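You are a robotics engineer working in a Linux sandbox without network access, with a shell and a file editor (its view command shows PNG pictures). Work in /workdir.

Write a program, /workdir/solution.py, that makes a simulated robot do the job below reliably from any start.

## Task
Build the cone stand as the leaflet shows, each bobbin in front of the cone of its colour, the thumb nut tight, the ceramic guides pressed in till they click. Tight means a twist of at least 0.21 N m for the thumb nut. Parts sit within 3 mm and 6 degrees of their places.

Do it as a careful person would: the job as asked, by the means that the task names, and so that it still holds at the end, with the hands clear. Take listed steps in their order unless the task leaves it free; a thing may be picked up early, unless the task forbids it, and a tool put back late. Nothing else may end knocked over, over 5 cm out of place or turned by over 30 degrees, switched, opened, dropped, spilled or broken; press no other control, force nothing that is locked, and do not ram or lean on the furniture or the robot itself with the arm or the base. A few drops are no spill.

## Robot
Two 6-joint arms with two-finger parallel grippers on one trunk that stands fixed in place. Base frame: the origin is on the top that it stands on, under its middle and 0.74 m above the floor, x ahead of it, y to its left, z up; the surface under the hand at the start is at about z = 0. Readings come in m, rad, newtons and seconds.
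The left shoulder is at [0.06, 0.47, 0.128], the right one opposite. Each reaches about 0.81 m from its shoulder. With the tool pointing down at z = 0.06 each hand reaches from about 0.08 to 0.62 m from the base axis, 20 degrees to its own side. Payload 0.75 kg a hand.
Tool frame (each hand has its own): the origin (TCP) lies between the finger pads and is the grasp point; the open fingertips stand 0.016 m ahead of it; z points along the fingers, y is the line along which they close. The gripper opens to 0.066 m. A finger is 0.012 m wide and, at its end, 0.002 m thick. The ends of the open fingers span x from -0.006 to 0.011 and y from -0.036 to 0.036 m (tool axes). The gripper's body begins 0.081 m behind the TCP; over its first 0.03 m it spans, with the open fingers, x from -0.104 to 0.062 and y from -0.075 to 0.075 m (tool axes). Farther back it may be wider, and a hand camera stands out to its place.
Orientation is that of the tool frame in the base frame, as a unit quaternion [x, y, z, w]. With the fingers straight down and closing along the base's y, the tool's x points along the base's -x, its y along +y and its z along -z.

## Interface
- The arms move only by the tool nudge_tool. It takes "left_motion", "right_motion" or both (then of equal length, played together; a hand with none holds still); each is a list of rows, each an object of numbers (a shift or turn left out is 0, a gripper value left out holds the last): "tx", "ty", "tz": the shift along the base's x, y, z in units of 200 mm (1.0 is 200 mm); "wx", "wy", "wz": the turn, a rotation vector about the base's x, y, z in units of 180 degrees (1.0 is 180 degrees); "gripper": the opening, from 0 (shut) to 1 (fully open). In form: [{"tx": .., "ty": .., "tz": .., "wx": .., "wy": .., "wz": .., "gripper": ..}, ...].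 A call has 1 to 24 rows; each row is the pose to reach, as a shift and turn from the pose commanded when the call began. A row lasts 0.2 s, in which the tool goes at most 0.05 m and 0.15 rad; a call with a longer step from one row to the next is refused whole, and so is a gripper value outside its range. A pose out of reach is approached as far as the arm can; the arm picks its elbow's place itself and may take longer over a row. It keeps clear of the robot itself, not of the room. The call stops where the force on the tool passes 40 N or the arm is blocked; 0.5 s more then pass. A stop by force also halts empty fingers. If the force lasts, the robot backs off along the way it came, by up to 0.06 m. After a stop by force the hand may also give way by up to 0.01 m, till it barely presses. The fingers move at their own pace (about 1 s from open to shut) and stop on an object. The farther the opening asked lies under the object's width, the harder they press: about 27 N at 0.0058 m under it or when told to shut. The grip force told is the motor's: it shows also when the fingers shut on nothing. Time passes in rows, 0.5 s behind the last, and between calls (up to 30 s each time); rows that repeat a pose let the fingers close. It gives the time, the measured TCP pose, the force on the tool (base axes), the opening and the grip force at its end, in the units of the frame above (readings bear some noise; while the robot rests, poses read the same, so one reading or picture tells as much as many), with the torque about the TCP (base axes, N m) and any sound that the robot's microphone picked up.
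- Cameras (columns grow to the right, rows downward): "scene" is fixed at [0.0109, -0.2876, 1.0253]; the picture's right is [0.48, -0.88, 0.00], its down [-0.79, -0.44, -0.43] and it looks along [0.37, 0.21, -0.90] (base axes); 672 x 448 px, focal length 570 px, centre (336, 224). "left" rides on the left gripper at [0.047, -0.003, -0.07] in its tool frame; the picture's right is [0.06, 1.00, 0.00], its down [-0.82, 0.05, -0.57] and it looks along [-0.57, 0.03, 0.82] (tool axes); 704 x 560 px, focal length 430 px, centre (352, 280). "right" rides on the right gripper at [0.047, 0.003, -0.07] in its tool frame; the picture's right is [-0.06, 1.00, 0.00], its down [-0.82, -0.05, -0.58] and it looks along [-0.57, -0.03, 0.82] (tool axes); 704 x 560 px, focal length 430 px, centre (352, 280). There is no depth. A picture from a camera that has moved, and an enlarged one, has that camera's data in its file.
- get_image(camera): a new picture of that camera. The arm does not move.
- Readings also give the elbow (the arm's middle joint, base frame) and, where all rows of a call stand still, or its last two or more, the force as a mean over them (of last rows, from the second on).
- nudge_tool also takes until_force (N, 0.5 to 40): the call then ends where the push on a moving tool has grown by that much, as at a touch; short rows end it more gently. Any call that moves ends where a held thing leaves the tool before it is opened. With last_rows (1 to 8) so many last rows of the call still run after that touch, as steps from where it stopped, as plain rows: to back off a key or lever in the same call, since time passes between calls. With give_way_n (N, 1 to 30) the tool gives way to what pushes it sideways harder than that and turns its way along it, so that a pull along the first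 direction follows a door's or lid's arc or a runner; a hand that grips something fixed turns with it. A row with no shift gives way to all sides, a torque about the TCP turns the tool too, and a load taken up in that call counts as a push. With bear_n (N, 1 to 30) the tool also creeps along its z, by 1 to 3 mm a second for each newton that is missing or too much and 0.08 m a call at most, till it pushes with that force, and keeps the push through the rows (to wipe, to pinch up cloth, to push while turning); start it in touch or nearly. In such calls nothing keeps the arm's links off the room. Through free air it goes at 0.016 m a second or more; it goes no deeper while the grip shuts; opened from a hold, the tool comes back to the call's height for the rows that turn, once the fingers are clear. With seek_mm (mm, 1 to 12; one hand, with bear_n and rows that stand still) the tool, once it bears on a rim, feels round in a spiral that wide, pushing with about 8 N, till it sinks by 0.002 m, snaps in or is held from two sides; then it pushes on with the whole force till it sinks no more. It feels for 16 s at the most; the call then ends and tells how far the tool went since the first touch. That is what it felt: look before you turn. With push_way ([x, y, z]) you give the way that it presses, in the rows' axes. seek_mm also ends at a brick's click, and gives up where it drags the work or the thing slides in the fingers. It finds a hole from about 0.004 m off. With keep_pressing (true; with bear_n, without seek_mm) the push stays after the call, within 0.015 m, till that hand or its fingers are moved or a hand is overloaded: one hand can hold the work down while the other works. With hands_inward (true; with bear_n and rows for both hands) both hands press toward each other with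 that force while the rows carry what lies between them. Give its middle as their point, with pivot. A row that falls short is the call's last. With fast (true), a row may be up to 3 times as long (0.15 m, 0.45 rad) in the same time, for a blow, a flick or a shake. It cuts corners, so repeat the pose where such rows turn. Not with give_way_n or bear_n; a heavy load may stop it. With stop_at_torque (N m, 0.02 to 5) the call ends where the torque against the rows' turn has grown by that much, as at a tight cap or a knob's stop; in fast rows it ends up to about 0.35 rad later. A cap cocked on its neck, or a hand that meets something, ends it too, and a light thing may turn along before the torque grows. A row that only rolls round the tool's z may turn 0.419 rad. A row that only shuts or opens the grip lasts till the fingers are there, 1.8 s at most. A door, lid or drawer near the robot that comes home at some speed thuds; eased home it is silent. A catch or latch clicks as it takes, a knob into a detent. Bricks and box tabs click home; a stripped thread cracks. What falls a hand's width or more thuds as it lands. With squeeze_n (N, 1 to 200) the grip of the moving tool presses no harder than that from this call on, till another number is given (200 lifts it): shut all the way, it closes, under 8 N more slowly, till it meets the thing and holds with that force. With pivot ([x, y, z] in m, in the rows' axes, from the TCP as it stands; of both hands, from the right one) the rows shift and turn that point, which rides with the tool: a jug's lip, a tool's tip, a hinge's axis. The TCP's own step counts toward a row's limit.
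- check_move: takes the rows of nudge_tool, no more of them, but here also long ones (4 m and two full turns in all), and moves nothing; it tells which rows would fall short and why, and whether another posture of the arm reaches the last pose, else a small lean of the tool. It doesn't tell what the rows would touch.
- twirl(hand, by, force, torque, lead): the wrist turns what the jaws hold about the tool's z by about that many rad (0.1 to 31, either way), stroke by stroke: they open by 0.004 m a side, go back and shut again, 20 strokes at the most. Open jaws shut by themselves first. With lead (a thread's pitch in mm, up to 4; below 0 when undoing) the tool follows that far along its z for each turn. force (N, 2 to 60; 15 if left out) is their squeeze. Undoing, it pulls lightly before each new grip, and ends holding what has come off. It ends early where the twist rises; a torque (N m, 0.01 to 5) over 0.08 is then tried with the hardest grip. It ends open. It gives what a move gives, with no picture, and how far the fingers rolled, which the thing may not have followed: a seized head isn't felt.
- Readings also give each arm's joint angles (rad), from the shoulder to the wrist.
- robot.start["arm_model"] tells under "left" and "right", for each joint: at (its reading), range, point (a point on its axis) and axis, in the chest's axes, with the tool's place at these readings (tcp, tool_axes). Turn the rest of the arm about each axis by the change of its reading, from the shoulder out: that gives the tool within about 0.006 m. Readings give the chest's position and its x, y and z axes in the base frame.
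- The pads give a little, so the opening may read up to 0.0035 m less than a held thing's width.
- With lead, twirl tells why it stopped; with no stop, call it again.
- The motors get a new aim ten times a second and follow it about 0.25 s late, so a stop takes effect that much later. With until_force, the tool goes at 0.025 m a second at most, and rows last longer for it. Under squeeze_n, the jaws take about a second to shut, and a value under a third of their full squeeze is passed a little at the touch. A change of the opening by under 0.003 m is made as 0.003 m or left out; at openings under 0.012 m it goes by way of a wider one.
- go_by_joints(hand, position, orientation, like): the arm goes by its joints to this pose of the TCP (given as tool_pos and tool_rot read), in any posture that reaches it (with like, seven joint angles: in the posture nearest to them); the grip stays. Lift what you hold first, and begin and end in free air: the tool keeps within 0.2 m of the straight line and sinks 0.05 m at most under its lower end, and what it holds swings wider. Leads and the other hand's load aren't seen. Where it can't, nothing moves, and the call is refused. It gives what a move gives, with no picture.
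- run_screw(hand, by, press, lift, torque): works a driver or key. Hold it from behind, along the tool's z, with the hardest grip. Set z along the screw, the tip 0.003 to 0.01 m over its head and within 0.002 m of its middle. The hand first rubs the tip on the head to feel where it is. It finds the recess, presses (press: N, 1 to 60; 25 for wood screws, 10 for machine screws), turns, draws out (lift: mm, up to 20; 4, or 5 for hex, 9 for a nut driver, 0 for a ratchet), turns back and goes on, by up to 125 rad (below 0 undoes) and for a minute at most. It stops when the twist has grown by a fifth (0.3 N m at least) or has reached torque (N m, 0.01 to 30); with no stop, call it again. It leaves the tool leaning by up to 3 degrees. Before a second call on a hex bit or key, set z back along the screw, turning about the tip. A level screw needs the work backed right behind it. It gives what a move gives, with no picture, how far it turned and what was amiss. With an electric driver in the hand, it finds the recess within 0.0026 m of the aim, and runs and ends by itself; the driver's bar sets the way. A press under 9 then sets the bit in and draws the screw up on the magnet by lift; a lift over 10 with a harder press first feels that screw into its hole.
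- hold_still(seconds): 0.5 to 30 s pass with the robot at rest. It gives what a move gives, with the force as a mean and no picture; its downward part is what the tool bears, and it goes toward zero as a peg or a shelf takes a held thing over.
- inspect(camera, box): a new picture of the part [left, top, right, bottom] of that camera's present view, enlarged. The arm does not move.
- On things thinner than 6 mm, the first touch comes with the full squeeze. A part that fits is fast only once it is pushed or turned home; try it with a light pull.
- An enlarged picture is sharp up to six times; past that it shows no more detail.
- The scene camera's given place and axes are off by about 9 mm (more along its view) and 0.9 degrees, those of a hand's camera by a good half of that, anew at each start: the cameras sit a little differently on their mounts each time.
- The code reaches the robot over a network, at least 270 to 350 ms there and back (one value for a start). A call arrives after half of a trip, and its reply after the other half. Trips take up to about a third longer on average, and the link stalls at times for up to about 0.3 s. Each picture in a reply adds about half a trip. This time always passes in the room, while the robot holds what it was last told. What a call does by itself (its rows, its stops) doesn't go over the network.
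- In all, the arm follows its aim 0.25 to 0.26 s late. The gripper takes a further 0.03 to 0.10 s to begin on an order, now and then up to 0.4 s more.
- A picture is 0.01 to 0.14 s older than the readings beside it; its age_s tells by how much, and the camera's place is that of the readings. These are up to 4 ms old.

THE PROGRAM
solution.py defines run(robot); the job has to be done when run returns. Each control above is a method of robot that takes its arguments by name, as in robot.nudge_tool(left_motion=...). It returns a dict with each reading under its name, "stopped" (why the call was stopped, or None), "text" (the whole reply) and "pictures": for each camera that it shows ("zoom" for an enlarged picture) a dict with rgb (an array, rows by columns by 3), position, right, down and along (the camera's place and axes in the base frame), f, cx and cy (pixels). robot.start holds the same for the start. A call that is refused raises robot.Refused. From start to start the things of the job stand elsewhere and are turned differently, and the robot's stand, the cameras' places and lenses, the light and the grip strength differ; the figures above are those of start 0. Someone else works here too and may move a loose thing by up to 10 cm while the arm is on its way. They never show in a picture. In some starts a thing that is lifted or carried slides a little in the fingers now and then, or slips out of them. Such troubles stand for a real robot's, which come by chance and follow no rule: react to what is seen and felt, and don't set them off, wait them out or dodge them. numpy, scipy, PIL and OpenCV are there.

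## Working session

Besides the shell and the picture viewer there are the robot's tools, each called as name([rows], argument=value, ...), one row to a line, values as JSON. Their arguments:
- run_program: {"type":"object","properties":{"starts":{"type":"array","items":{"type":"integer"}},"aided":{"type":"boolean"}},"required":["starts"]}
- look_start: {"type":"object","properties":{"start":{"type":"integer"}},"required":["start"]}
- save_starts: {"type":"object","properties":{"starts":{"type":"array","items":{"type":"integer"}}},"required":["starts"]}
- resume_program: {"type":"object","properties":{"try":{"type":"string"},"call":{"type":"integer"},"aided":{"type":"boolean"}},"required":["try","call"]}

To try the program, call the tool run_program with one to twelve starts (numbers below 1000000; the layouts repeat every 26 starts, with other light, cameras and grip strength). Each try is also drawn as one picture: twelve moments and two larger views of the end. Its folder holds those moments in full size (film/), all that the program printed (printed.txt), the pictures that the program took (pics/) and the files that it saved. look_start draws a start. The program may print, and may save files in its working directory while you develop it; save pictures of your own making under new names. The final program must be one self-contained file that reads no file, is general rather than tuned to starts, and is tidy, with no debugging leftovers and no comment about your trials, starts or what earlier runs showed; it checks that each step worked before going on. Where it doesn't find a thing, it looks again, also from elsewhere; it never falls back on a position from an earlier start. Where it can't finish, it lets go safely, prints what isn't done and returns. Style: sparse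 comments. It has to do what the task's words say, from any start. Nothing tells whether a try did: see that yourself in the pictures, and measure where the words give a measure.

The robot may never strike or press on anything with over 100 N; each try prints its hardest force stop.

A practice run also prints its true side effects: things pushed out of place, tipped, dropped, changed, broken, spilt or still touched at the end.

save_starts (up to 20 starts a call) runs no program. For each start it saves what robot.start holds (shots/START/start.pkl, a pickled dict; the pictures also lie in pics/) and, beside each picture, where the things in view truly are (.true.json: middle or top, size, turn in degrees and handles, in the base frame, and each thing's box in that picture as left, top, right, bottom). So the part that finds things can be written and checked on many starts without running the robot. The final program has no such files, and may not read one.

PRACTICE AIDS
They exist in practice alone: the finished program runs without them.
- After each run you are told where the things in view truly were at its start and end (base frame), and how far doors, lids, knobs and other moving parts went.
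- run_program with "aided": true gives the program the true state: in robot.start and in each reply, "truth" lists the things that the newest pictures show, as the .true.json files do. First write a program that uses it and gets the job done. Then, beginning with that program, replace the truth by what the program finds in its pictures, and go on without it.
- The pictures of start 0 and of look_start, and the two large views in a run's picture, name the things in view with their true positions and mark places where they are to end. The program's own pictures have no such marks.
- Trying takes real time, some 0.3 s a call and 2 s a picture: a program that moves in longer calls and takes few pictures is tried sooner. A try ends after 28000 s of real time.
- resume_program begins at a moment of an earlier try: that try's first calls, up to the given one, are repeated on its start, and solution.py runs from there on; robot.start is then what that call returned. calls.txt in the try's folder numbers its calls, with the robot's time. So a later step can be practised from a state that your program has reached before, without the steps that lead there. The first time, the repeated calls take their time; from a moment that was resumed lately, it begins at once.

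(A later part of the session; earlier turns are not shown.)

```bash
cd /workdir; cat src/k_job.py dev/hook.py dev/build.py dev/off.py dev/ov.py dev/vis.py dev/t19.py dev/lay.py
```

```text
# ---------------------------------------------------------------- the job

# Per kind, in the leaflet's order: parent, places on it, height of the foot, entry and drop.
SEATS = {
    'bobbin': ('base', PINS, PLATE_TOP, 15.9, 0), 'spindle': ('base', BOSSES, PLATE_TOP, 17.9, 0),
    'dish': ('spindle', [(0, 0)] * 2, 17.9, 87.1, 0), 'felt': ('spindle', [(0, 0)] * 2, 21.9, 83.1, 9),
    'holder': ('spindle', [(0, 0)] * 2, 27.9, 77.1, 0), 'cone': ('spindle', [(0, 0)] * 2, 27.9, 77.1, 2),
    'mast': ('base', [SOCKET], PLATE_TOP, 27.9, 0), 'guide arm': ('mast', [(0, 0)], 200, 24.2, 0),
    'washer': ('mast', [(0, 0)], 209, 15.2, 0.5), 'nut': ('mast', [(0, 0)], 213, 12, 8),
    'guide': ('guide arm', ((-68, 0), (68, 0)), 2, 7, 0.5),
}
SIDES = ('brown', 'blue')


class Job(Handler):
    WOUND, UNWOUND = -2.7, 2.4

    def __init__(self, robot):
        super().__init__(robot)
        self.todo = [(kind, side) for kind, seat in SEATS.items() for side in range(len(seat[1]))]
        self.placed = {('base', 0): self.base}
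        self.worker, self.faults = self.right, []

    # -- the base

    def base_cost(self, T):
        """How hard it is for the left hand to reach both spindles and for the right to reach the mast's top."""
        bosses, socket = apply(T, np.c_[BOSSES, (0, 0)] * MM), apply(T, np.r_[SOCKET, 0] * MM)
        left = np.linalg.norm((bosses - self.left.shoulder)[:, :2], axis=1).max()
        return left + 4 * max(norm((socket - self.right.shoulder)[:2]) - 0.435, 0) + max(0.2 - socket[0], 0)

    def slide_route(self):
        """Poses along which the base can slide to its handiest free place."""
        start = self.base.T
        rim = Box((-120, -65, 7), (120, 65, 7)).skin(0.015)
        rim = rim[(np.abs(rim[:, :2]) > (0.119, 0.064)).any(1)]

        def room(T):
            return self.room(apply(T, rim), ignore=[self.base, 'table'])

        least = min(0.012, room(start) - MM)
        ends = [flat_pose(x, y, start[2, 3], yaw_of(start) + turn * DEG) for x in spaced(0.16, 0.3, 0.01)
                for y in spaced(-0.17, 0.0, 0.01) for turn in (0, -15, 15, -30, 30, -45, 45)]
        for end in sorted(ends, key=lambda T: self.base_cost(T) + 0.025 * norm(gap(T, start)[3:])):
            if room(end) > 0.015:
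                for share in (0, 0.4, 0.7):
                    via = pose(EX * share * (end[0, 3] - start[0, 3])) @ start
                    way = [shifted(a, gap(b, a) * u) for a, b in ((start, via), (via, end))
                           for u in spaced(0, 1, 0.008 / max(norm(gap(b, a)[:3]), 1e-4))[1:]]
                    if all(room(T) > least for T in way):
                        return way
        return [start]

    def slide_base(self, way):
        """The base is too heavy to lift, so it is slid by its socket."""
        arm, base = self.right, self.base
        holds = [pose(np.r_[SOCKET, 24] * MM - R @ TIP, R) for tilt in (0, 10, 20, 30) for heading in (0, 90, 180, 270)
                 for R in [hand_axes(heading * DEG, tilt * DEG)]]
        costs = [self.cheapest(arm, None, base.T, [h], 0.05, 0.044)[0] + self.cheapest(arm, base, way[-1], [h], 0.05, 0.044)[0]
                 for h in holds]
        if np.isinf(min(costs)):
            raise NoWay('the hand cannot get at the base')
        hold = holds[np.argmin(costs)]
        self.use(arm)
        self.travel(arm, raised(base.T @ hold, 0.04), 0.044)
        self.glance(arm, base)
        arm.go(base.T @ hold, 0.012)
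        arm.settle(base.T @ hold)
        arm.grip(0, squeeze_n=200)
        if abs(arm.opening - 0.028) > 4 * MM:
            raise Trouble('the fingers missed the socket')
        hold, lead = inv(base.T) @ arm.tool, np.zeros(6)
        try:
            for T in way[3::4] + way[-1:]:
                goal = shifted(raised(T @ hold, 0.007), lead)
                if arm.go(goal, 0.008, learn=False) or arm.opening < 0.024:
                    break
                lead = np.clip(gap(goal, arm.tool), -0.014, 0.014) * (1, 1, 0, 0, 0, 1)
        finally:
            arm.follow([arm.q], learn=False)
            T = arm.tool @ inv(hold)
            base.put(flat_pose(T[0, 3], T[1, 3], base.T[2, 3], yaw_of(T)), doubt((4, 4, 0.5), (0.1, 0.1, 4)))
        self.open_and_rise(arm, 0.044)
        self.glance(arm, base)

    def open_and_rise(self, arm, opening):
        arm.grip(opening)
        self.lift(arm, 0.06)

    def place_base(self):
        for _ in range(4):
            try:
                self.locate(self.base)
                way = self.slide_route()
                if self.base_cost(self.base.T) < self.base_cost(way[-1]) + 0.025:
                    return
                self.slide_base(way)
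            except Trouble as trouble:
                print(f'{trouble}; trying again')
                self.open_and_rise(self.right, 0.05)

    # -- the thumb nut

    def turn_nut(self, arm, angle, **options):
        stud, start = pose(arm.load.T[:3, 3], self.placed['mast', 0].T[:3, :3]), arm.tool
        path = [arm.q]
        for a in spaced(0, angle, 0.14)[1:]:
            q = arm.joints_for(stud @ flat_pose(0, 0, -a * PITCH / (2 * np.pi), -a) @ inv(stud) @ start, path[-1])
            if q is None:
                break
            path.append(q)
        return arm.follow(path[1:] or path, learn=False, **options)

    def leave_nut(self, arm, nut, seat):
        height, arm.load = seat.offset(nut)[2], None
        arm.grip(0.043)
        nut.put(seat.at(height), doubt((0.3, 0.3, 1.5), 1), seat.parent)
        self.jostle(seat.parent)

    def start_nut(self, arm, nut, seat):
        """Catches the thread before the nut is let go."""
        try:
            self.turn_nut(arm, min(self.UNWOUND - arm.q[5], np.pi), stop_at_torque=0.15)
        except Trouble as trouble:
            print(trouble)
        self.leave_nut(arm, nut, seat)

    def regrip_nut(self, arm, nut, seat):
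        arm.follow([np.r_[arm.q[:5], a] for a in spaced(arm.q[5], self.WOUND, 0.14)])
        self.glance(arm, nut, doubt((2, 2, 3), 2))
        axes = turn_onto(arm.tool[:3, 2], -seat.parent.axis) @ arm.tool[:3, :3]
        arm.settle(pose(nut.at(z=HOLDS['nut'][0]) - axes[:, 2] * TIP[2], axes), 0.7 * MM)
        self.take_up(arm, nut)

    def tighten(self, arm):
        """Turns on in small steps till the twist is ample or the fingers slip. Returns the twist read."""
        twists = [0.0, 0.0]
        for _ in range(12):
            self.turn_nut(arm, 0.045)
            twists.append(-arm.twist)
            if min(twists[-2:]) > 0.38:
                break
        return float(np.mean(sorted(twists)[-2:]))

    def screw_down(self, nut, seat):
        """Returns the twist that the seated nut was given, less the wrist's own friction."""
        arm, drags, twists, mishaps = self.right, [0.05], [], 0
        for _ in range(24):
            try:
                self.regrip_nut(arm, nut, seat)
                if not self.turn_nut(arm, self.UNWOUND - arm.q[5], stop_at_torque=0.13):
                    drags.append(-arm.twist)
                elif seat.offset(nut)[2] < 2.5 * MM:
                    twists.append(self.tighten(arm) - np.median(drags))
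                self.leave_nut(arm, nut, seat)
                if max(twists, default=0) > 0.26 or sum(t > 0.15 for t in twists) == 3:
                    break
            except Trouble as trouble:
                print(f'{trouble}; trying again')
                if arm.load:
                    self.leave_nut(arm, nut, seat)
                self.open_and_rise(arm, 0.05)
                mishaps += 1
                if mishaps == 3:
                    raise
        self.open_and_rise(arm, 0.043)
        return max(twists, default=0)

    def fit_nut(self, nut, seat):
        for _ in range(3):
            if nut.parent is not seat.parent or not nut.known:
                self.fit_part(nut, seat, self.start_nut)
            try:
                twist = self.screw_down(nut, seat)
                self.check_seated(self.right, nut, seat)
                if twist < 0.21:
                    self.faults.append(f'the thumb nut is not tight ({twist:.2f} N m)')
                return
            except Trouble as trouble:
                print(f'{trouble}; trying again')
                nut.fitted = False
                self.locate(nut)
        raise Lost('the thumb nut could not be screwed down')

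    # -- the guides

    def press(self, arm, guide, seat):
        """Presses on the guide with shut fingertips till it clicks. The mast leans that way under the push."""
        outwards = unit(seat.at()[:3, 3] - seat.parent.at(z=2))
        crown, nail = seat.at(guide.shape.high[2]), np.array([4, 0, 16.7]) * MM
        for step in (180, 15):
            holds = [pose(-R @ nail, R) for tilt in (0, 8, 15) for heading in range(0, 360, step)
                     for R in [hand_axes(heading * DEG, tilt * DEG)]]
            hold = self.cheapest(arm, guide, crown, holds, 0.025, 0.02)[1]
            if hold is not None:
                break
        else:
            raise NoWay('the fingers cannot get at the guide')

        def tool(height):
            return seat.at(guide.shape.high[2] + height) @ hold

        self.travel(arm, tool(0.018), 0.025)
        self.glance(arm, guide, doubt((1, 1, 3), 2))
        arm.grip(0, squeeze_n=200)
        arm.settle(tool(0.005))
        snaps, rest = arm.snaps, arm.force[2]
        for depth in spaced(0.004, 0.032, 0.004):
            stopped = arm.go(pose(outwards * min(0.3 * depth, 0.005)) @ tool(-depth), 0.003, learn=False)
            if stopped or arm.snaps > snaps or arm.force[2] - rest > 30:
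                break
        arm.go(tool(0.015), 0.008, learn=False)
        self.jostle(seat.parent)
        self.lift(arm, 0.01, 0.025)

    def fit_guide(self, guide, seat):
        def snaps():
            return self.left.snaps + self.right.snaps

        before = snaps()
        for _ in range(4):
            if guide.parent is not seat.parent or not guide.known:
                self.fit_part(guide, seat, self.release)
            try:
                if snaps() == before:
                    self.press(self.worker, guide, seat)
                    self.check_seated(self.worker, guide, seat)
                if snaps() > before:
                    return
            except Trouble as trouble:
                print(f'{trouble}; trying again')
                self.lift(self.worker, 0.04)
                guide.fitted = False
                self.locate(guide)
                guide.fitted = guide.parent is seat.parent
        self.faults.append('a ceramic guide has not clicked home')

    # -- step by step

    def part_for(self, kind, side):
        loose = [t for t in self.things if t.kind == kind and not t.fitted]
        if len(COLOURS[kind]) == 1:
            return loose[0]
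        for _ in range(3):
            match = [t for t in loose if t.colour == SIDES[side]]
            if len(match) == 1:
                return match[0]
            for thing in loose:
                thing.colour = None
                self.locate(thing)
        raise Lost(f'no {SIDES[side]} {kind} can be told')

    def step(self, kind, side):
        parent, places, z, entry, drop = SEATS[kind]
        seat = Seat(self.placed[parent, side if parent == 'spindle' else 0], *places[side], z, entry, drop)
        part = self.part_for(kind, side)
        if kind == 'nut':
            self.fit_nut(part, seat)
        elif kind == 'guide':
            self.fit_guide(part, seat)
        else:
            self.fit_part(part, seat, self.release)
        self.placed[kind, side] = part

    def build(self):
        while self.todo:
            self.step(*self.todo[0])
            self.todo.pop(0)

    def withdraw(self):
        """Lays down what is still held and takes both hands clear."""
        for arm in sorted(self.arms, key=lambda arm: arm.parked):
            for action in (self.put_aside, self.park) if arm.load else (self.park,):
                try:
                    action(arm)
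                except Trouble as trouble:
                    print(trouble)


def run(robot):
    job = Job(robot)
    try:
        job.survey()
        job.place_base()
        job.build()
    except (Trouble, Lost) as trouble:
        print(f'Stopped: {trouble}')
    job.withdraw()
    undone = job.faults + [f'{kind} {side + 1} is not fitted' for kind, side in job.todo]
    print('Not done: ' + '; '.join(undone) if undone else 'The cone stand is built.')
"""development only: logging, overlays and checkpoints"""
import os,pickle,time,sys,builtins,traceback
_LOG=open('log.txt','w')
def say(*a):
    builtins.print(*[np.round(x,2) if isinstance(x,(np.ndarray,float)) else x for x in a],file=_LOG,flush=True)
_N=[0]
def print(*a):
    builtins.print(f'[{_N[0]}]',*a,flush=True); say('!!',*a)
class Rec:
    def __init__(s,robot): s.r=robot; s.start=robot.start; s.Refused=robot.Refused; s.n=0
    def __getattr__(s,name):
        f=getattr(s.r,name)
        def call(**k):
            r=f(**k); s.n+=1; _N[0]=s.n
            if r.get('truth'): s.truth=r['truth']
            if r['stopped'] or r.get('heard'):
                msg=f">> {name} {str(r['stopped'])[:75]} {r.get('heard')}"
                if 'torque grew' in msg or r.get('heard')=='snap': say(s.n,msg)
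                else: print(msg)
            return r
        return call
    def __getstate__(s): return {'n':s.n}
    def __setstate__(s,d): s.__dict__.update(d)
def _overlay(view,fit,text):
    im=(255*(view.rgb[:,:,::-1]/255.)**.8).astype(np.uint8)
    if fit is not None and hasattr(fit,'uv'):
        for p,mm in zip(fit.uv,fit.match): cv2.circle(im,(int(p[0]*16),int(p[1]*16)),14,(0,255,0) if mm>.5 else (255,0,255),-1,cv2.LINE_AA,4)
    im=np.ascontiguousarray(im[::-1,::-1]); cv2.putText(im,text,(4,18),0,.55,(0,255,255),1,cv2.LINE_AA); return im
np.set_printoptions(linewidth=200,suppress=True)
os.makedirs('ov',exist_ok=True); os.makedirs('ck',exist_ok=True)
def wrap_method(cls,name):
    def deco(f):
        old=getattr(cls,name); setattr(cls,name,lambda self,*a,**k:f(old,self,*a,**k))
    return deco
@wrap_method(Eyes,'__init__')
def _(old,self,robot): old(self,Rec(robot)); self.last_fit=(0,0)
@wrap_method(Eyes,'picture')
def _(old,self,arm,box=None):
    p=old(self,arm,box); self.pic=self.robot.n
    cv2.imwrite(f'ov/{self.pic:04d}.jpg',np.ascontiguousarray(p['rgb'][::-1,::-1,::-1]))
    return p
@wrap_method(Eyes,'accept')
def _(old,self,fit):
    old(self,fit); cv2.imwrite(f'ov/{self.pic:04d}.jpg',_overlay(fit.view,fit,f'{self.pic} {fit.score:.2f} z{norm(fit.z):.1f}'))
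    self.last_fit=(fit.score,norm(fit.z))
@wrap_method(Eyes,'track')
def _(old,self,view,*a,**k):
    t=time.process_time(); shown,missing=old(self,view,*a,**k)
    say(f'  [{self.pic}] track %.2f z%.1f {time.process_time()-t:.1f}s'%self.last_fit,' '.join(f'{x.kind[:4]}{x.support*100:.0f}' for x in shown),*[f'MISS {x.kind} {x.support:.2f}' for x in missing])
    return shown,missing
@wrap_method(Eyes,'recheck')
def _(old,self,view,thing,slack):
    T=thing.local.copy(); old(self,view,thing,slack); d=gap(thing.local,T)
    if norm(d)>1e-9: say(f'  [{self.pic}] recheck moved',thing.kind,d[:3]*1e3,d[3:]/DEG,'score %.2f'%self.last_fit[0])
@wrap_method(Eyes,'trials')
def _(old,self,view,thing,centre,radius):
    t=time.process_time(); r=old(self,view,thing,centre,radius)
    say(f'   [{self.pic}] trials {thing.kind} r{radius} {time.process_time()-t:.1f}s',[(round(x[0],2),round(angle_between(x[3].bodies[0].T[:3,2],EZ)/DEG)) for x in r[:4]]); return r
@wrap_method(Eyes,'hunt')
def _(old,self,view,thing,centre,radius,*a,**k):
    ok=old(self,view,thing,centre,radius,*a,**k)
    if ok: say(f'  [{self.pic}] FOUND {thing.kind}',np.round(thing.middle*1e3),'tilt',round(angle_between(thing.axis,EZ)/DEG),thing.colour)
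    return ok
def _register():
    import types
    m=types.ModuleType('sol'); m.__dict__.update(globals()); sys.modules['sol']=m
    for v in list(globals().values()):
        if isinstance(v,type) and v.__module__==_register.__module__: v.__module__='sol'
    return m
def checkpoint(job,name):
    _register()
    pickle.dump(job,open(f'ck/{job.robot.n:04d}_{name}.pkl','wb')); say(f'== checkpoint {name} call {job.robot.n} cpu {time.process_time():.0f} {time.strftime("%H:%M:%S")}')
def restore(robot,path):
    _register(); job=pickle.load(open(path,'rb')); n=job.robot.n
    job.robot=Rec(robot); job.robot.n=_N[0]=n
    for a in job.arms: a.robot=job.robot
    for t in job.things: t.shape=SHAPES[t.kind]
    return job
@wrap_method(Planner,'choose')
def _(old,self,part,seat):
    t=time.process_time(); r=old(self,part,seat); h=r[1][0]
    say(f'plan {part.kind} {r[0].name} {type(r[2]).__name__} tilt {np.arctan2(-h[2,0],-h[2,2])/DEG:.0f} take {heading_of(part.T@h)/DEG:.0f} at',np.round(part.middle*1e3),f'{time.process_time()-t:.1f}s')
    return r
@wrap_method(Arm,'go')
def _(old,self,goal,*a,**k):
    s=old(self,goal,*a,**k); d=gap(self.tool,goal)
    say(f'      {self.robot.n} go miss {np.round(d[:3]*1e3,1)} {np.round(d[3:]/DEG,1)} F {np.round(self.force)} {np.round(self.opening*1e3,1)}'); return s
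@wrap_method(Arm,'grip')
def _(old,self,*a,**k):
    old(self,*a,**k); say(f'  {self.robot.n} grip {self.opening*1e3:.1f}')
@wrap_method(Seat,'offset')
def _(old,self,part):
    o=old(self,part); say(f'    off {np.round(o*1e3,1)} tilt {angle_between(part.axis,self.at()[:3,2])/DEG:.1f}'); return o
@wrap_method(Job,'turn_nut')
def _(old,self,arm,*a,**k):
    s=old(self,arm,*a,**k); say(f'    turn q5 {arm.q[5]:.2f} twist {arm.twist:.2f}'); return s
@wrap_method(Job,'screw_down')
def _(old,self,*a,**k):
    s=old(self,*a,**k); print(f'twist {s:.2f}'); return s
@wrap_method(Job,'step')
def _(old,self,kind,side):
    checkpoint(self,f'{kind}{side}'.replace(' ','')); old(self,kind,side)
@wrap_method(Job,'place_base')
def _(old,self):
    checkpoint(self,'base'); old(self); say('base',self.base.T[:3,3]*1e3,yaw_of(self.base.T)/DEG,self.base_cost(self.base.T))
def resume(robot,path):
    job=restore(robot,path)
    try:
        if path.endswith('base.pkl'): job.place_base()
        job.build()
    except (Trouble,Lost) as trouble: print(f'Stopped: {trouble}')
    job.withdraw(); print('undone',job.faults,job.todo)
import glob,sys
src='\n\n'.join(open(f).read() for f in sorted(glob.glob('/workdir/src/*.py')))
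if len(sys.argv)>1:
    src+='\n\n'+'\n'.join(open(a).read() for a in sys.argv[1:])
open('/workdir/solution.py','w').write(src)
exec(open('/workdir/dev/vis.py').read())
import types
def load(path):
    m=types.ModuleType('sol'); m.__dict__.update(globals())
    class Rec:
        def __setstate__(s,d): s.__dict__.update(d)
    m.Rec=Rec; sys.modules['sol']=m
    job=pickle.load(open(path,'rb'))
    for t in job.things: t.shape=SHAPES[t.kind]
    return job
def picture(path):
    p=json.load(open(path[:-4]+'.json')); p['rgb']=cv2.imread(path)[:,:,::-1].copy(); return p
import sys,cv2,numpy as np,glob
run=glob.glob(f'/workdir/runs/{sys.argv[1]}*')[0]; nc=int(sys.argv[3]) if len(sys.argv)>3 else 2; sc=float(sys.argv[4]) if len(sys.argv)>4 else 1
ims=[cv2.resize(cv2.imread(f'{run}/ov/{int(n):04d}.jpg'),None,fx=sc,fy=sc,interpolation=cv2.INTER_AREA) for n in sys.argv[2].split(',')]
H=max(i.shape[0] for i in ims); W=max(i.shape[1] for i in ims)
ims=[cv2.copyMakeBorder(i,0,H-i.shape[0],0,W-i.shape[1],0) for i in ims]
while len(ims)%nc: ims.append(ims[0]*0)
cv2.imwrite('/workdir/v/a.png',np.vstack([np.hstack(ims[i:i+nc]) for i in range(0,len(ims),nc)]))
import sys,pickle,time,glob,json
for f in sorted(glob.glob('/workdir/src/*.py')): exec(compile(open(f).read(),f,'exec'))
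np.set_printoptions(linewidth=200,suppress=True,precision=2)
def overlay(view,bodies,scale=1,fit=None,crop=None,gamma=0.8,text=None):
    im=(255*(view.rgb[:,:,::-1]/255.)**gamma).astype(np.uint8)
    im[view.blocked]=im[view.blocked]//2+np.array([30,0,0],np.uint8)
    if fit is not None and hasattr(fit,'uv'): uv,m=fit.uv,fit.match
    else:
        P,t,w,o=trace(view,bodies,4); uv=view.project(P); m=np.ones(len(uv))
    if crop is not None:
        x0,y0,x1,y1=[int(c) for c in crop]; x0=max(x0,0); y0=max(y0,0); im=im[y0:y1,x0:x1]; uv=uv-[x0,y0]
    im=cv2.resize(im,None,fx=scale,fy=scale,interpolation=cv2.INTER_CUBIC if scale>1 else cv2.INTER_AREA)
    for p,mm in zip(uv,m):
        q=(p+.5)*scale-.5
        cv2.circle(im,(int(q[0]*16),int(q[1]*16)),12,(0,255,0) if mm>.5 else (255,0,255),-1,cv2.LINE_AA,4)
    im=np.ascontiguousarray(im[::-1,::-1] if view.h!=448 else im)
    if text is not None: cv2.putText(im,str(text),(4,16),0,.5,(0,255,255),1)
    return im
def montage(ims,nc=2,name='/workdir/v/a.png'):
    H=max(i.shape[0] for i in ims); W=max(i.shape[1] for i in ims)
    ims=[cv2.copyMakeBorder(i,0,H-i.shape[0],0,W-i.shape[1],0) for i in ims]
    while len(ims)%nc: ims.append(ims[0]*0)
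    cv2.imwrite(name,np.vstack([np.hstack(ims[i:i+nc]) for i in range(0,len(ims),nc)]))
class Fake:
    def __init__(s,start): s.start=start
exec(open('/workdir/dev/data.py').read()); sys.path.insert(0,'/workdir/dev'); from lay import truth
KIND['ceramic thread guide']='guide'
def world(s):
    st=pickle.load(open(f'/workdir/shots/{s}/start.pkl','rb')); J=Job(Fake(st))
    T=truth(s); g=lambda n:[t for t in T if n in t['name']]
    b=g('base')[0]; J.base.put(flat_pose(*b['centre'][:2],0,b['yaw']*DEG),doubt(0))
    sp=sorted(g('spindle'),key=lambda t:t['centre'][0])[0]; L=flat_pose(*sp['centre'][:2],0,(sp['yaw']-90)*DEG)@pose((0,.09,0))
    m=g('mast')[0]; R=flat_pose(*m['centre'][:2],0,(m['yaw']+90)*DEG)@pose((-.075,.07,0))
    used=set()
    for arm,X in ((J.left,L),(J.right,R)):
        tray=J.trays[arm]; tray.put(X,doubt(0)); rest=[]
        for kind,x,y,z,turn in TRAYS[tray.kind]:
            p=J.add(kind); p.arm=arm; p.put(X@flat_pose(x*MM,y*MM,z*MM,turn*DEG),doubt(0))
            c=[i for i,t in enumerate(T) if KIND.get(t['name'])==kind and norm(t['centre']-p.middle)<.005]
            if c: used.add(c[0])
            else: rest.append(p)
        for p in rest:
            c=[i for i,t in enumerate(T) if KIND.get(t['name'])==p.kind and i not in used]
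            if c:
                t=T[c[0]]; used.add(c[0])
                if t['tilt']>60: p.put(resting(p.shape,HEAD(t),TILTS[p.kind][1]*DEG,*t['centre'][:2],J.level_at(*t['centre'][:2])),doubt(0))
                else: p.put(pose(t['centre']-p.shape.centre),doubt(0))
    J.mark_leaflet(); return J
rng=np.random.default_rng(0)
def HEAD(t): return rng.uniform(-np.pi,np.pi)
if __name__=='__main__':
  for s in [int(a) for a in sys.argv[1:]] or range(26):
    t0=time.time(); J=world(s); way=J.slide_route(); J.base.put(way[-1],doubt(0)); out=[]
    for kind,side in J.todo:
        parent,places,z,entry,drop=SEATS[kind]
        seat=Seat(J.placed[parent,side if parent=='spindle' else 0],*places[side],z,entry,drop)
        p=[t for t in J.things if t.kind==kind and not t.fitted][0]
        try:
            arm,(h,sp),goal=J.choose(p,seat); tilt=np.arctan2(-h[2,0],-h[2,2])/DEG
            out.append(f'{kind[:3]}{tilt:.0f}'+('' if arm is p.arm else '*')+('' if goal is seat else 'RELAY')+('' if sp>.01 else 't')+('L' if p.axis[2]<.5 else ''))
        except NoWay: out.append(f'{kind}NOWAY{np.round(p.middle,3)}')
        p.put(seat.at(),doubt(0),seat.parent); p.fitted=True; J.placed[kind,side]=p
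    print(s,f'{time.time()-t0:.0f}s c{J.base_cost(way[-1]):.2f}',*out,flush=True)
import json,glob,numpy as np
def truth(s):
    T={}
    for f in glob.glob(f'/workdir/shots/{s}/pics/*.true.json'):
        for t in json.load(open(f))['things'] or []: T[(t['name'],tuple(t['centre']))]=t
    return list(T.values())
if __name__=='__main__':
  for s in range(26):
    T=truth(s); g=lambda n:[t for t in T if n in t['name']]
    print(s,'base',[(t['centre'][:2],t['yaw']) for t in g('base')],'spin',[(t['centre'][:2],t['yaw']) for t in g('spindle')][:1],'mast',[(t['centre'][:2],t['yaw']) for t in g('mast')],[(t['name'][:9],t['centre'],t['tilt']) for t in T if t['tilt']>3])
```

```bash
cd /workdir; for s in 28 31 33 39 42 50; do echo "== $s"; grep -E '^==|^base|!!' runs/024_start$s/log.txt | cut -c1-150 | head -60; done
```

```text
== 28
== checkpoint base call 27 cpu 27 16:39:22
base [212.68 -69.5   -0.7 ] 19.81 0.56
== checkpoint bobbin0 call 50 cpu 30 16:39:59
== checkpoint bobbin1 call 77 cpu 40 16:40:54
== checkpoint spindle0 call 102 cpu 46 16:41:36
== checkpoint spindle1 call 131 cpu 53 16:42:28
== checkpoint dish0 call 161 cpu 58 16:43:11
== checkpoint dish1 call 187 cpu 71 16:44:17
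== checkpoint felt0 call 211 cpu 82 16:45:15
!! the felt sits 23 mm and 2 degrees off its place; trying again
!! >> nudge_tool None thud, thud
!! the felt cannot be set down as it is held; trying again
!! the felt cannot be set down as it is held; trying again
!! the felt sits 4 mm and 0 degrees off its place; trying again
!! the felt sits 4 mm and 0 degrees off its place; trying again
!! the felt sits 4 mm and 0 degrees off its place; trying again
!! the felt sits 4 mm and 0 degrees off its place; trying again
!! the felt sits 4 mm and 0 degrees off its place; trying again
!! Stopped: the felt could not be fitted
!! Not done: felt 1 is not fitted; felt 2 is not fitted; holder 1 is not fitted; holder 2 is not fitted; cone 1 is not fitted; cone 2 is not fitted; m
== 31
== checkpoint base call 58 cpu 300 16:48:01
base [205.06 -90.94  -0.51] 6.07 0.58
== checkpoint bobbin0 call 77 cpu 304 16:48:34
== checkpoint bobbin1 call 101 cpu 314 16:49:15
== checkpoint spindle0 call 125 cpu 323 16:49:55
== checkpoint spindle1 call 166 cpu 330 16:50:52
== checkpoint dish0 call 200 cpu 336 16:51:36
== checkpoint dish1 call 226 cpu 347 16:52:28
== checkpoint felt0 call 250 cpu 356 16:53:16
== checkpoint felt1 call 274 cpu 364 16:54:00
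== checkpoint holder0 call 300 cpu 373 16:54:54
== checkpoint holder1 call 322 cpu 380 16:55:40
!! no hand can get at the holder; trying again
!! no hand can get at the holder; trying again
!! no hand can get at the holder; trying again
!! no hand can get at the holder; trying again
!! no hand can get at the holder; trying again
!! no hand can get at the holder; trying again
!! no hand can get at the holder; trying again
!! no hand can get at the holder; trying again
!! Stopped: the holder could not be fitted
!! Not done: holder 2 is not fitted; cone 1 is not fitted; cone 2 is not fitted; mast 1 is not fitted; guide arm 1 is not fitted; washer 1 is not fitt
== 33
== checkpoint base call 25 cpu 52 16:39:58
!! the base does not show where it should be; trying again
!! the base does not show where it should be; trying again
!! the base does not show where it should be; trying again
base [ 226.78 -131.51   -1.  ] 15.43 0.62
== checkpoint bobbin0 call 87 cpu 77 16:42:07
!! the base does not show where it should be; trying again
!! the base does not show where it should be; trying again
!! the base does not show where it should be; trying again
!! the base does not show where it should be; trying again
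!! the base does not show where it should be; trying again
!! the base does not show where it should be; trying again
!! the base does not show where it should be; trying again
!! the base does not show where it should be; trying again
!! Stopped: the bobbin could not be fitted
!! Not done: bobbin 1 is not fitted; bobbin 2 is not fitted; spindle 1 is not fitted; spindle 2 is not fitted; dish 1 is not fitted; dish 2 is not fit
== 39
== checkpoint base call 25 cpu 22 16:38:43
base [207.98 -48.27  -1.02] -168.49 0.57
== checkpoint bobbin0 call 48 cpu 26 16:39:20
== checkpoint bobbin1 call 76 cpu 34 16:40:15
== checkpoint spindle0 call 101 cpu 40 16:41:03
== checkpoint spindle1 call 129 cpu 44 16:41:43
== checkpoint dish0 call 151 cpu 48 16:42:21
== checkpoint dish1 call 175 cpu 56 16:43:04
== checkpoint felt0 call 197 cpu 65 16:43:59
== checkpoint felt1 call 221 cpu 75 16:44:54
== checkpoint holder0 call 244 cpu 82 16:45:50
== checkpoint holder1 call 275 cpu 90 16:47:02
== checkpoint cone0 call 296 cpu 97 16:47:51
== checkpoint cone1 call 321 cpu 102 16:48:30
== checkpoint mast0 call 346 cpu 109 16:49:11
== checkpoint guidearm0 call 373 cpu 114 16:49:57
== checkpoint washer0 call 398 cpu 121 16:51:07
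== checkpoint nut0 call 420 cpu 128 16:51:52
!! twist 0.33
== checkpoint guide0 call 520 cpu 145 16:59:32
== checkpoint guide1 call 553 cpu 155 17:00:53
!! The cone stand is built.
== 42
== checkpoint base call 30 cpu 142 16:42:51
base [212.5  -50.35  -1.21] -157.66 0.58
== checkpoint bobbin0 call 51 cpu 178 16:44:28
== checkpoint bobbin1 call 92 cpu 230 16:46:54
== checkpoint spindle0 call 116 cpu 278 16:48:36
!! the base does not show where it should be; trying again
!! the base does not show where it should be; trying again
!! the base does not show where it should be; trying again
!! the base does not show where it should be; trying again
!! the base does not show where it should be; trying again
== checkpoint spindle1 call 177 cpu 342 16:51:06
!! >> nudge_tool stopped in row 5 (left hand): the held thing left the tool; the commanded p None
!! the spindle slipped in the fingers; trying again
!! no free way for the left hand; trying again
!! there is no place to lay the spindle down; trying again
!! no free way for the left hand; trying again
!! there is no place to lay the spindle down; trying again
!! no free way for the left hand; trying again
!! there is no place to lay the spindle down; trying again
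== checkpoint dish0 call 237 cpu 363 16:52:47
!! the dish does not show where it should be; trying again
!! the dish does not show where it should be; trying again
!! the fingers do not get round the dish; trying again
!! Stopped: the dish is nowhere to be seen
!! Not done: dish 1 is not fitted; dish 2 is not fitted; felt 1 is not fitted; felt 2 is not fitted; holder 1 is not fitted; holder 2 is not fitted; c
== 50
== checkpoint base call 35 cpu 209 16:45:30
base [206.47 -79.19  -0.52] 171.16 0.61
== checkpoint bobbin0 call 56 cpu 213 16:46:02
== checkpoint bobbin1 call 81 cpu 222 16:46:50
== checkpoint spindle0 call 105 cpu 228 16:47:29
== checkpoint spindle1 call 144 cpu 234 16:48:20
== checkpoint dish0 call 167 cpu 238 16:48:49
== checkpoint dish1 call 196 cpu 248 16:49:40
== checkpoint felt0 call 218 cpu 255 16:50:20
== checkpoint felt1 call 242 cpu 264 16:51:05
== checkpoint holder0 call 263 cpu 271 16:51:49
== checkpoint holder1 call 288 cpu 280 16:52:46
== checkpoint cone0 call 309 cpu 287 16:53:33
== checkpoint cone1 call 335 cpu 295 16:54:12
== checkpoint mast0 call 360 cpu 302 16:54:56
== checkpoint guidearm0 call 385 cpu 311 16:55:52
== checkpoint washer0 call 407 cpu 318 16:56:33
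== checkpoint nut0 call 431 cpu 327 16:57:14
!! twist 0.26
== checkpoint guide0 call 568 cpu 350 17:07:18
== checkpoint guide1 call 603 cpu 362 17:09:22
!! the guide cannot be set down as it is held; trying again
!! the guide cannot be set down as it is held; trying again
!! the guide cannot be set down as it is held; trying again
!! the guide cannot be set down as it is held; trying again
!! no hand can get at the guide; trying again
!! no hand can get at the guide; trying again
!! no hand can get at the guide; trying again
!! no hand can get at the guide; trying again
!! Stopped: the guide could not be fitted
!! Not done: guide 2 is not fitted
```

```bash
cd /workdir; sed -n '1,/checkpoint bobbin0/p' runs/024_start33/log.txt | cut -c1-170 | grep -v 'go miss' | head -90
```

```text
  [7] track 0.93 z1.7 0.0s 
   [7] trials base r0.17 4.5s [(0.81, 0), (0.81, 0), (0.81, 0), (0.52, 0)]
  [7] FOUND base [ 347. -159.   21.] tilt 0 olive
  [9] track 0.82 z1.7 0.2s base82
   [9] trials right tray r0.17 1.2s [(0.79, 0)]
  [9] FOUND right tray [ 355. -430.   20.] tilt 0 wood
  [11] track 0.85 z1.4 0.6s base84 righ91 bobb77 mast82 guid80 wash81 nut85 guid82 MISS bobbin 0.00 MISS guide 0.27
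   [11] trials bobbin r0.04 0.4s [(0.82, 0), (0.74, 5)]
   [12] trials bobbin r0.012 0.6s [(0.84, 0), (0.74, 0)]
  [12] FOUND bobbin [ 344. -458.   11.] tilt 0 blue
   [12] trials guide r0.04 5.9s [(0.56, 90), (0.48, 100), (0.48, 90), (0.42, 96)]
   [13] trials guide r0.012 23.2s [(0.78, 90), (0.69, 90), (0.33, 90), (0.3, 90)]
  [13] FOUND guide [ 331. -401.   18.] tilt 90 white
  [15] track 0.80 z2.6 0.4s base84 righ90 bobb45 bobb82 guid85 wash74 nut86 guid47 guid80
  [18] track 0.80 z2.6 0.1s  MISS base 0.10
   [18] trials left tray r0.17 0.9s [(0.8, 0)]
  [18] FOUND left tray [355. 136.  16.] tilt 0 wood
  [20] track 0.86 z2.1 0.5s base81 left92 spin70 spin69 dish84 dish82 felt84 felt82 hold71 cone87 cone86
  [22] track 0.81 z2.8 0.6s left69 spin74 dish82 dish83 felt82 hold81 cone83 cone87 MISS holder 0.04
   [22] trials holder r0.04 6.0s [(0.78, 0), (0.69, 0)]
   [23] trials holder r0.012 4.2s [(0.94, 0), (0.94, 0), (0.84, 0), (0.84, 0)]
  [23] FOUND holder [251. 257.  28.] tilt 0 white
  [25] track 0.85 z2.2 0.3s base84 left88 spin76 spin70 dish83 dish84 felt86 felt84 cone86 cone85
== checkpoint base call 25 cpu 52 16:39:58
  [28] track 0.84 z2.6 0.3s base80 left88 righ87 nut84 guid78 spin76 felt86 felt80 cone71
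  [30] track 0.77 z2.2 0.4s base73 left80 felt82 felt71 MISS dish 0.34
  35 grip 28.5
  42 grip 43.5
  [44] track 0.86 z2.3 0.3s base85 left85 dish77 felt87 felt86
  [46] track 0.84 z2.0 0.4s base80 left93 righ76 guid83 guid57 spin80 spin69 dish73 dish72 felt90 felt85 hold83 cone90 cone88
  [48] track 0.85 z1.4 0.2s base84 left86 dish59 felt87 felt84
  51 grip 28.5
  55 grip 44.4
  [57] track 0.87 z0.6 0.6s left88 spin78 MISS base 0.10
!! the base does not show where it should be; trying again
  58 grip 50.4
  [61] track 0.85 z1.0 0.8s left89 righ80 guid84 guid68 spin80 spin74 dish71 dish69 felt87 felt88 hold88 cone90 cone88 MISS base 0.07
   [61] trials base r0.12 4.5s [(0.8, 0), (0.51, 0), (0.42, 0), (0.31, 0)]
  [61] FOUND base [ 212. -130.   21.] tilt 0 olive
  [63] track 0.82 z1.9 0.3s base79 left84 dish51 felt86 felt83
  65 grip 28.5
  69 grip 44.1
  [71] track 0.89 z0.4 0.5s left89 MISS base 0.10
!! the base does not show where it should be; trying again
  72 grip 50.1
  [75] track 0.85 z1.2 0.9s left88 righ78 guid86 guid65 spin80 spin71 dish73 dish72 felt87 felt86 hold89 cone91 cone88 MISS base 0.06
   [75] trials base r0.12 5.3s [(0.83, 0), (0.51, 0), (0.29, 0), (0.28, 0)]
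  [75] FOUND base [ 210. -131.   21.] tilt 0 olive
  [77] track 0.84 z1.6 0.4s base80 left87 dish60 felt87 felt84
  79 grip 28.5
  83 grip 44.1
  [85] track 0.83 z0.7 0.6s left84 MISS base 0.09
!! the base does not show where it should be; trying again
  86 grip 50.1
base [ 226.78 -131.51   -1.  ] 15.43 0.62
== checkpoint bobbin0 call 87 cpu 77 16:42:07
```

```bash
cd /workdir; python3 dev/ov.py 024_start33 44,57,61,85 2 0.8; ls runs/024_start33; cat runs/024_start33/printed.txt | tail -5; ls runs/024_start33/pics | head
```

```text
calls.txt
ck
film
film.png
log.txt
ov
pics
printed.txt
solution.py
[153] the base does not show where it should be; trying again
[176] the base does not show where it should be; trying again
[180] the base does not show where it should be; trying again
[182] Stopped: the bobbin could not be fitted
[189] Not done: bobbin 1 is not fitted; bobbin 2 is not fitted; spindle 1 is not fitted; spindle 2 is not fitted; dish 1 is not fitted; dish 2 is not fitted; felt 1 is not fitted; felt 2 is not fitted; holder 1 is not fitted; holder 2 is not fitted; cone 1 is not fitted; cone 2 is not fitted; mast 1 is not fitted; guide arm 1 is not fitted; washer 1 is not fitted; nut 1 is not fitted; guide 1 is not fitted; guide 2 is not fitted
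000_left.json
000_left.png
000_right.json
000_right.png
000_scene.json
000_scene.png
003_left.json
003_left.png
004_right.json
004_right.png
```

View /workdir/v/a.png

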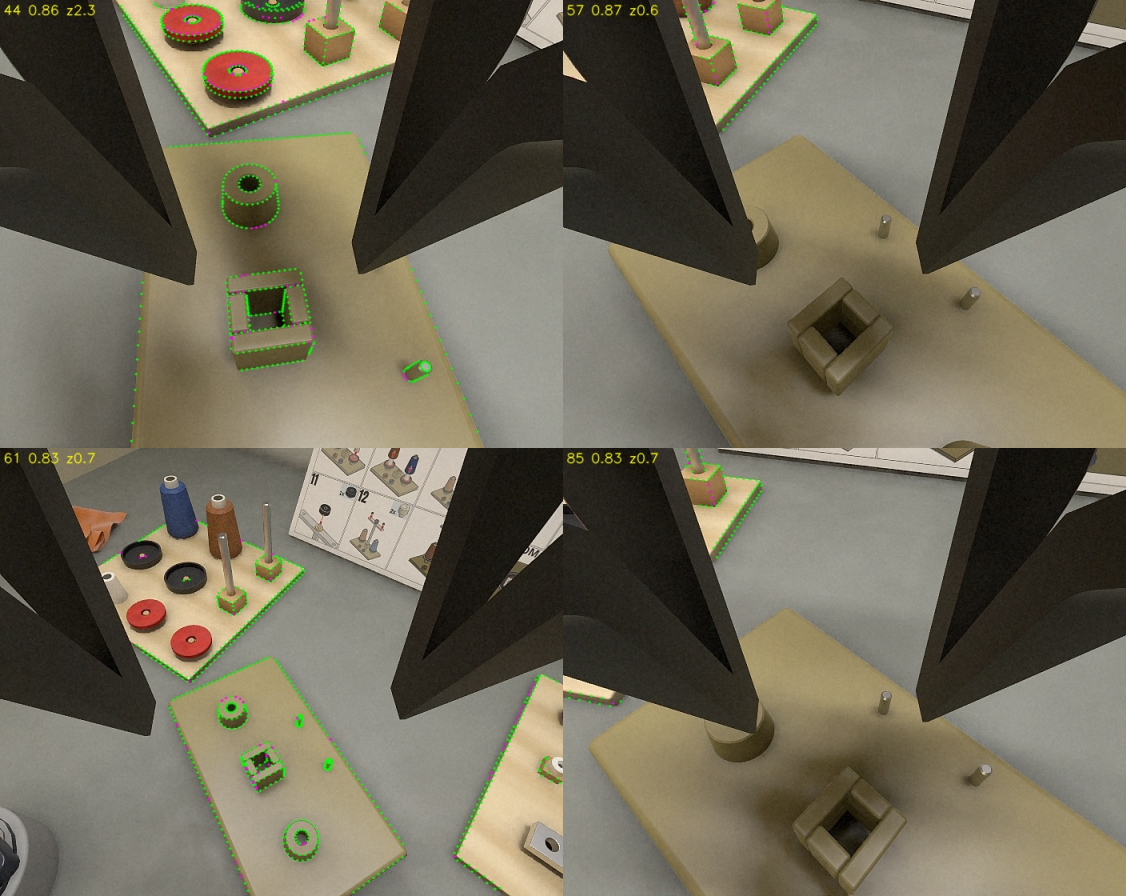

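```bash
cd /workdir; for s in 33 28 31 39 42 50; do echo "== $s"; sed -n '/checkpoint base/,/checkpoint bobbin0/p' runs/024_start$s/log.txt | cut -c1-130 | grep -E 'go miss|grip|^base|FOUND' | sed -n '2,19p' | cut -c1-100; grep 'FOUND base' runs/024_start$s/log.txt | head -1; done | head -100; python3 dev/lay.py | cut -c1-60
```

```text
== 33
      32 go miss [0.4 1.1 0.3] [-0.  0.  0.] F [3. 3. 1.] 44.1
      33 go miss [ 0.2  0.8 -0.1] [-0.1  0.1 -0. ] F [3. 4. 0.] 44.1
      34 go miss [ 0.   0.3 -0.4] [-0.1  0.2 -0.1] F [ 3.  4. -1.] 44.1
  35 grip 28.5
      36 go miss [11.8 -7.2 -7. ] [-0.8 -0.7  0.7] F [ 18.   7. -10.] 28.8
      37 go miss [ 15.  -12.7  -6.9] [-1.6 -0.8  0.2] F [14. -7. -9.] 29.1
      38 go miss [ 17.5 -12.6  -6.4] [-1.6 -1.1  0.3] F [19. -1.  0.] 29.4
      39 go miss [ 18.  -10.4  -6.6] [-1.5 -1.3  0.4] F [20.  1. -1.] 29.7
      40 go miss [ 18.4 -10.   -6. ] [-1.4 -1.5  0.2] F [17. -1. -2.] 29.7
  42 grip 43.5
      49 go miss [-0.6 -1.1 -0.8] [-0.  -0.  -0.1] F [ 0. -1.  1.] 43.5
      50 go miss [-0.1 -0.2  0.6] [-0.  -0.  -0.1] F [-3. -6. -0.] 43.5
  51 grip 28.5
      53 go miss [-0.4 -2.1 -5.4] [-0.8  0.1  3.1] F [  1.  -4. -12.] 39.3
  55 grip 44.4
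  58 grip 50.4
  [61] FOUND base [ 212. -130.   21.] tilt 0 olive
      64 go miss [-0.3  0.   0.2] [-0.  -0.1  0.1] F [ 0. -0.  2.] 44.1
  [7] FOUND base [ 347. -159.   21.] tilt 0 olive
== 28
      34 go miss [1.5 1.9 1.1] [ 0.4 -0.3  0. ] F [3. 5. 2.] 44.0
      35 go miss [-0.3 -1.2 -2.1] [-0.2  0.1  0. ] F [ 5.  4. -0.] 44.0
      36 go miss [-0.4 -1.4 -1.9] [-0.3  0.1  0. ] F [-1. -2. -1.] 44.0
      37 go miss [-0.9 -0.8 -1.7] [-0.2  0.   0. ] F [-3. -6. -1.] 44.0
  38 grip 28.6
      39 go miss [12.4 -1.2 -6.5] [ 0.2 -0.8 -0.6] F [18. 19. -2.] 28.6
      40 go miss [19.2 -7.1 -6.7] [-0.1 -1.  -2.6] F [16. 10. -6.] 28.6
      41 go miss [23.  -8.3 -6.3] [-0.2 -1.2 -2.8] F [18.  8. -6.] 28.6
      42 go miss [20.6 -6.8 -6.3] [-0.4 -1.  -2.5] F [18. 12. -4.] 28.6
      43 go miss [18.1 -4.5 -6.4] [-0.3 -1.  -2.5] F [16. 13. -7.] 28.6
      44 go miss [16.2 -3.5 -6. ] [-0.1 -1.1 -2.3] F [15. 13. -5.] 28.6
  46 grip 43.7
base [212.68 -69.5   -0.7 ] 19.81 0.56
  [7] FOUND base [370. -15.  21.] tilt 0 olive
== 31
  65 grip 28.4
      66 go miss [ 14.3 -10.1  -6.5] [-0.8 -0.5 -0.2] F [18.  4. -8.] 28.4
      67 go miss [ 17.  -13.2  -6.7] [-1.7 -1.2 -0.8] F [17.  1. -8.] 28.4
      68 go miss [ 16.  -10.5  -6.4] [-1.7 -1.3 -0.4] F [ 12.  -7. -10.] 28.4
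      69 go miss [ 20.  -11.   -6.4] [-1.5 -1.5 -0. ] F [18. -1. -3.] 28.6
      70 go miss [12.7 -9.2 -6.1] [-1.6 -1.3  0.2] F [10. -8. -7.] 28.6
      71 go miss [16.7 -9.2 -5.7] [-1.4 -1.2  0.4] F [12. -9. -9.] 28.6
  73 grip 43.6
base [205.06 -90.94  -0.51] 6.07 0.58
  [7] FOUND base [ 348. -146.   21.] tilt 0 olive
== 39
      32 go miss [-0.6 -1.  -1.5] [-0.3  0.2  0.3] F [ 1.  1. -1.] 43.9
      33 go miss [1.  1.  0.4] [ 0.2 -0.1 -0.2] F [-0. -1. -1.] 43.9
      34 go miss [-0.4 -0.4 -2. ] [-0.   0.1  0.2] F [ 2.  2. -0.] 43.9
      35 go miss [-0.2 -0.3  0.2] [-0.1  0.2 -0.2] F [ 1.  1. -0.] 43.9
  36 grip 28.6
      37 go miss [15.9 -6.  -7. ] [-0.1 -0.8 -1.7] F [22. 12. -6.] 28.6
      38 go miss [ 23.6 -13.   -7. ] [-0.9 -1.1 -3.6] F [18.  4. -6.] 28.6
      39 go miss [ 24.9 -14.   -6.8] [-1.2 -1.3 -3.3] F [18.  2. -5.] 28.6
      40 go miss [ 24.8 -11.4  -6.7] [-1.2 -1.5 -3.2] F [19.  7.  0.] 28.9
      41 go miss [22.1 -9.6 -6.7] [-1.  -1.2 -3.2] F [18.  8. -1.] 28.9
      42 go miss [21.6 -7.1 -6.5] [-0.9 -1.4 -2.8] F [15.  4. -4.] 28.9
  44 grip 43.9
base [207.98 -48.27  -1.02] -168.49 0.57
  [7] FOUND base [370. -63.  21.] tilt 0 olive
== 42
  [35] FOUND spindle [414. 130.  53.] tilt 0 steel
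      38 go miss [-0.4  1.   1. ] [ 0.1 -0.2  0.1] F [1. 2. 3.] 43.9
      39 go miss [-0.5  0.3  0.2] [0.1 0.1 0.1] F [-2. -2.  0.] 43.9
  40 grip 28.6
      41 go miss [17.7 -6.6 -7. ] [-0.3 -1.1 -1.1] F [20. 10. -4.] 28.6
      42 go miss [ 23.4 -11.5  -7.2] [-1.2 -1.8 -2.7] F [16.  2. -8.] 28.6
      43 go miss [21.5 -9.3 -7.4] [-1.5 -1.5 -2.3] F [18.  2. -7.] 28.6
      44 go miss [25.2 -8.5 -7.6] [-1.3 -2.  -2.2] F [18.  7. -6.] 28.6
      45 go miss [24.8 -7.8 -7.6] [-1.3 -2.  -2.2] F [19.  7. -8.] 28.6
  47 grip 43.9
  [51] FOUND left tray [340. 218.  16.] tilt 0 wood
base [212.5  -50.35  -1.21] -157.66 0.58
  [7] FOUND base [320. -81.  21.] tilt 0 olive
== 50
      42 go miss [ 0.1  0.3 -0.1] [0.1 0.2 0.2] F [ 2. -0. -0.] 43.9
  43 grip 28.6
      44 go miss [16.2 -9.6 -6.9] [-1.  -0.7 -1.9] F [18.  2. -6.] 28.6
      45 go miss [ 19.3 -13.5  -6.5] [-1.4 -0.8 -2.8] F [17. -2. -6.] 28.6
      46 go miss [ 18.1 -12.5  -6. ] [-1.5 -0.8 -2.7] F [16. -4. -6.] 28.9
      47 go miss [ 21.6 -11.3  -5.5] [-1.4 -1.2 -3. ] F [21. -0. -2.] 28.9
      48 go miss [20.6 -9.5 -5. ] [-1.2 -1.2 -2.8] F [16. -4. -3.] 29.1
      49 go miss [20.  -9.  -4.5] [-1.1 -1.2 -2.7] F [ 13. -11.  -1.] 29.1
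      50 go miss [19.5 -8.4 -4.4] [-1.1 -1.1 -2.5] F [14. -2.  0.] 29.1
  52 grip 44.2
base [206.47 -79.19  -0.52] 171.16 0.61
  [7] FOUND base [ 360. -153.   21.] tilt 0 olive
0 base [([0.331, -0.147], 31.0)] spin [([0.331, 0.044], 81.0
1 base [([0.346, -0.155], -151.0)] spin [([0.353, 0.057], 87
2 base [([0.367, -0.016], 22.0)] spin [([0.355, 0.14], 90.0)
3 base [([0.403, -0.11], -95.0)] spin [([0.342, 0.103], 91.0
4 base [([0.37, -0.153], 44.0)] spin [([0.355, 0.04], 90.0)]
5 base [([0.357, -0.152], 6.0)] spin [([0.355, 0.04], 90.0)]
6 base [([0.337, -0.045], 20.0)] spin [([0.333, 0.124], 83.0
7 base [([0.341, -0.158], 93.0)] spin [([0.355, 0.04], 90.0)
8 base [([0.318, -0.109], -89.0)] spin [([0.355, 0.09], 90.0
9 base [([0.341, -0.068], -92.0)] spin [([0.335, 0.144], 75.
10 base [([0.321, -0.152], -99.0)] spin [([0.355, 0.04], 90.
11 base [([0.35, -0.132], 9.0)] spin [([0.349, 0.04], 91.0)]
12 base [([0.361, -0.199], 173.0)] spin [([0.344, 0.042], 84
13 base [([0.37, -0.066], -178.0)] spin [([0.355, 0.14], 90.
14 base [([0.31, -0.004], 51.0)] spin [([0.345, 0.189], 86.0
15 base [([0.314, -0.116], -23.0)] spin [([0.355, 0.09], 90.
16 base [([0.319, -0.08], -156.0)] spin [([0.33, 0.126], 81.
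17 base [([0.313, -0.063], -54.0)] spin [([0.355, 0.14], 90.
18 base [([0.363, -0.111], 180.0)] spin [([0.316, 0.131], 74
19 base [([0.325, -0.089], -96.0)] spin [([0.355, 0.09], 90.
20 base [([0.394, -0.05], -57.0)] spin [([0.347, 0.156], 85.
21 base [([0.33, -0.055], 112.0)] spin [([0.355, 0.14], 90.0
22 base [([0.324, 0.0], -162.0)] spin [([0.355, 0.19], 90.0)
23 base [([0.314, -0.057], -46.0)] spin [([0.355, 0.14], 90.
24 base [([0.362, -0.158], 160.0)] spin [([0.355, 0.04], 90.
25 base [([0.385, -0.152], -175.0)] spin [([0.348, 0.049], 8
```

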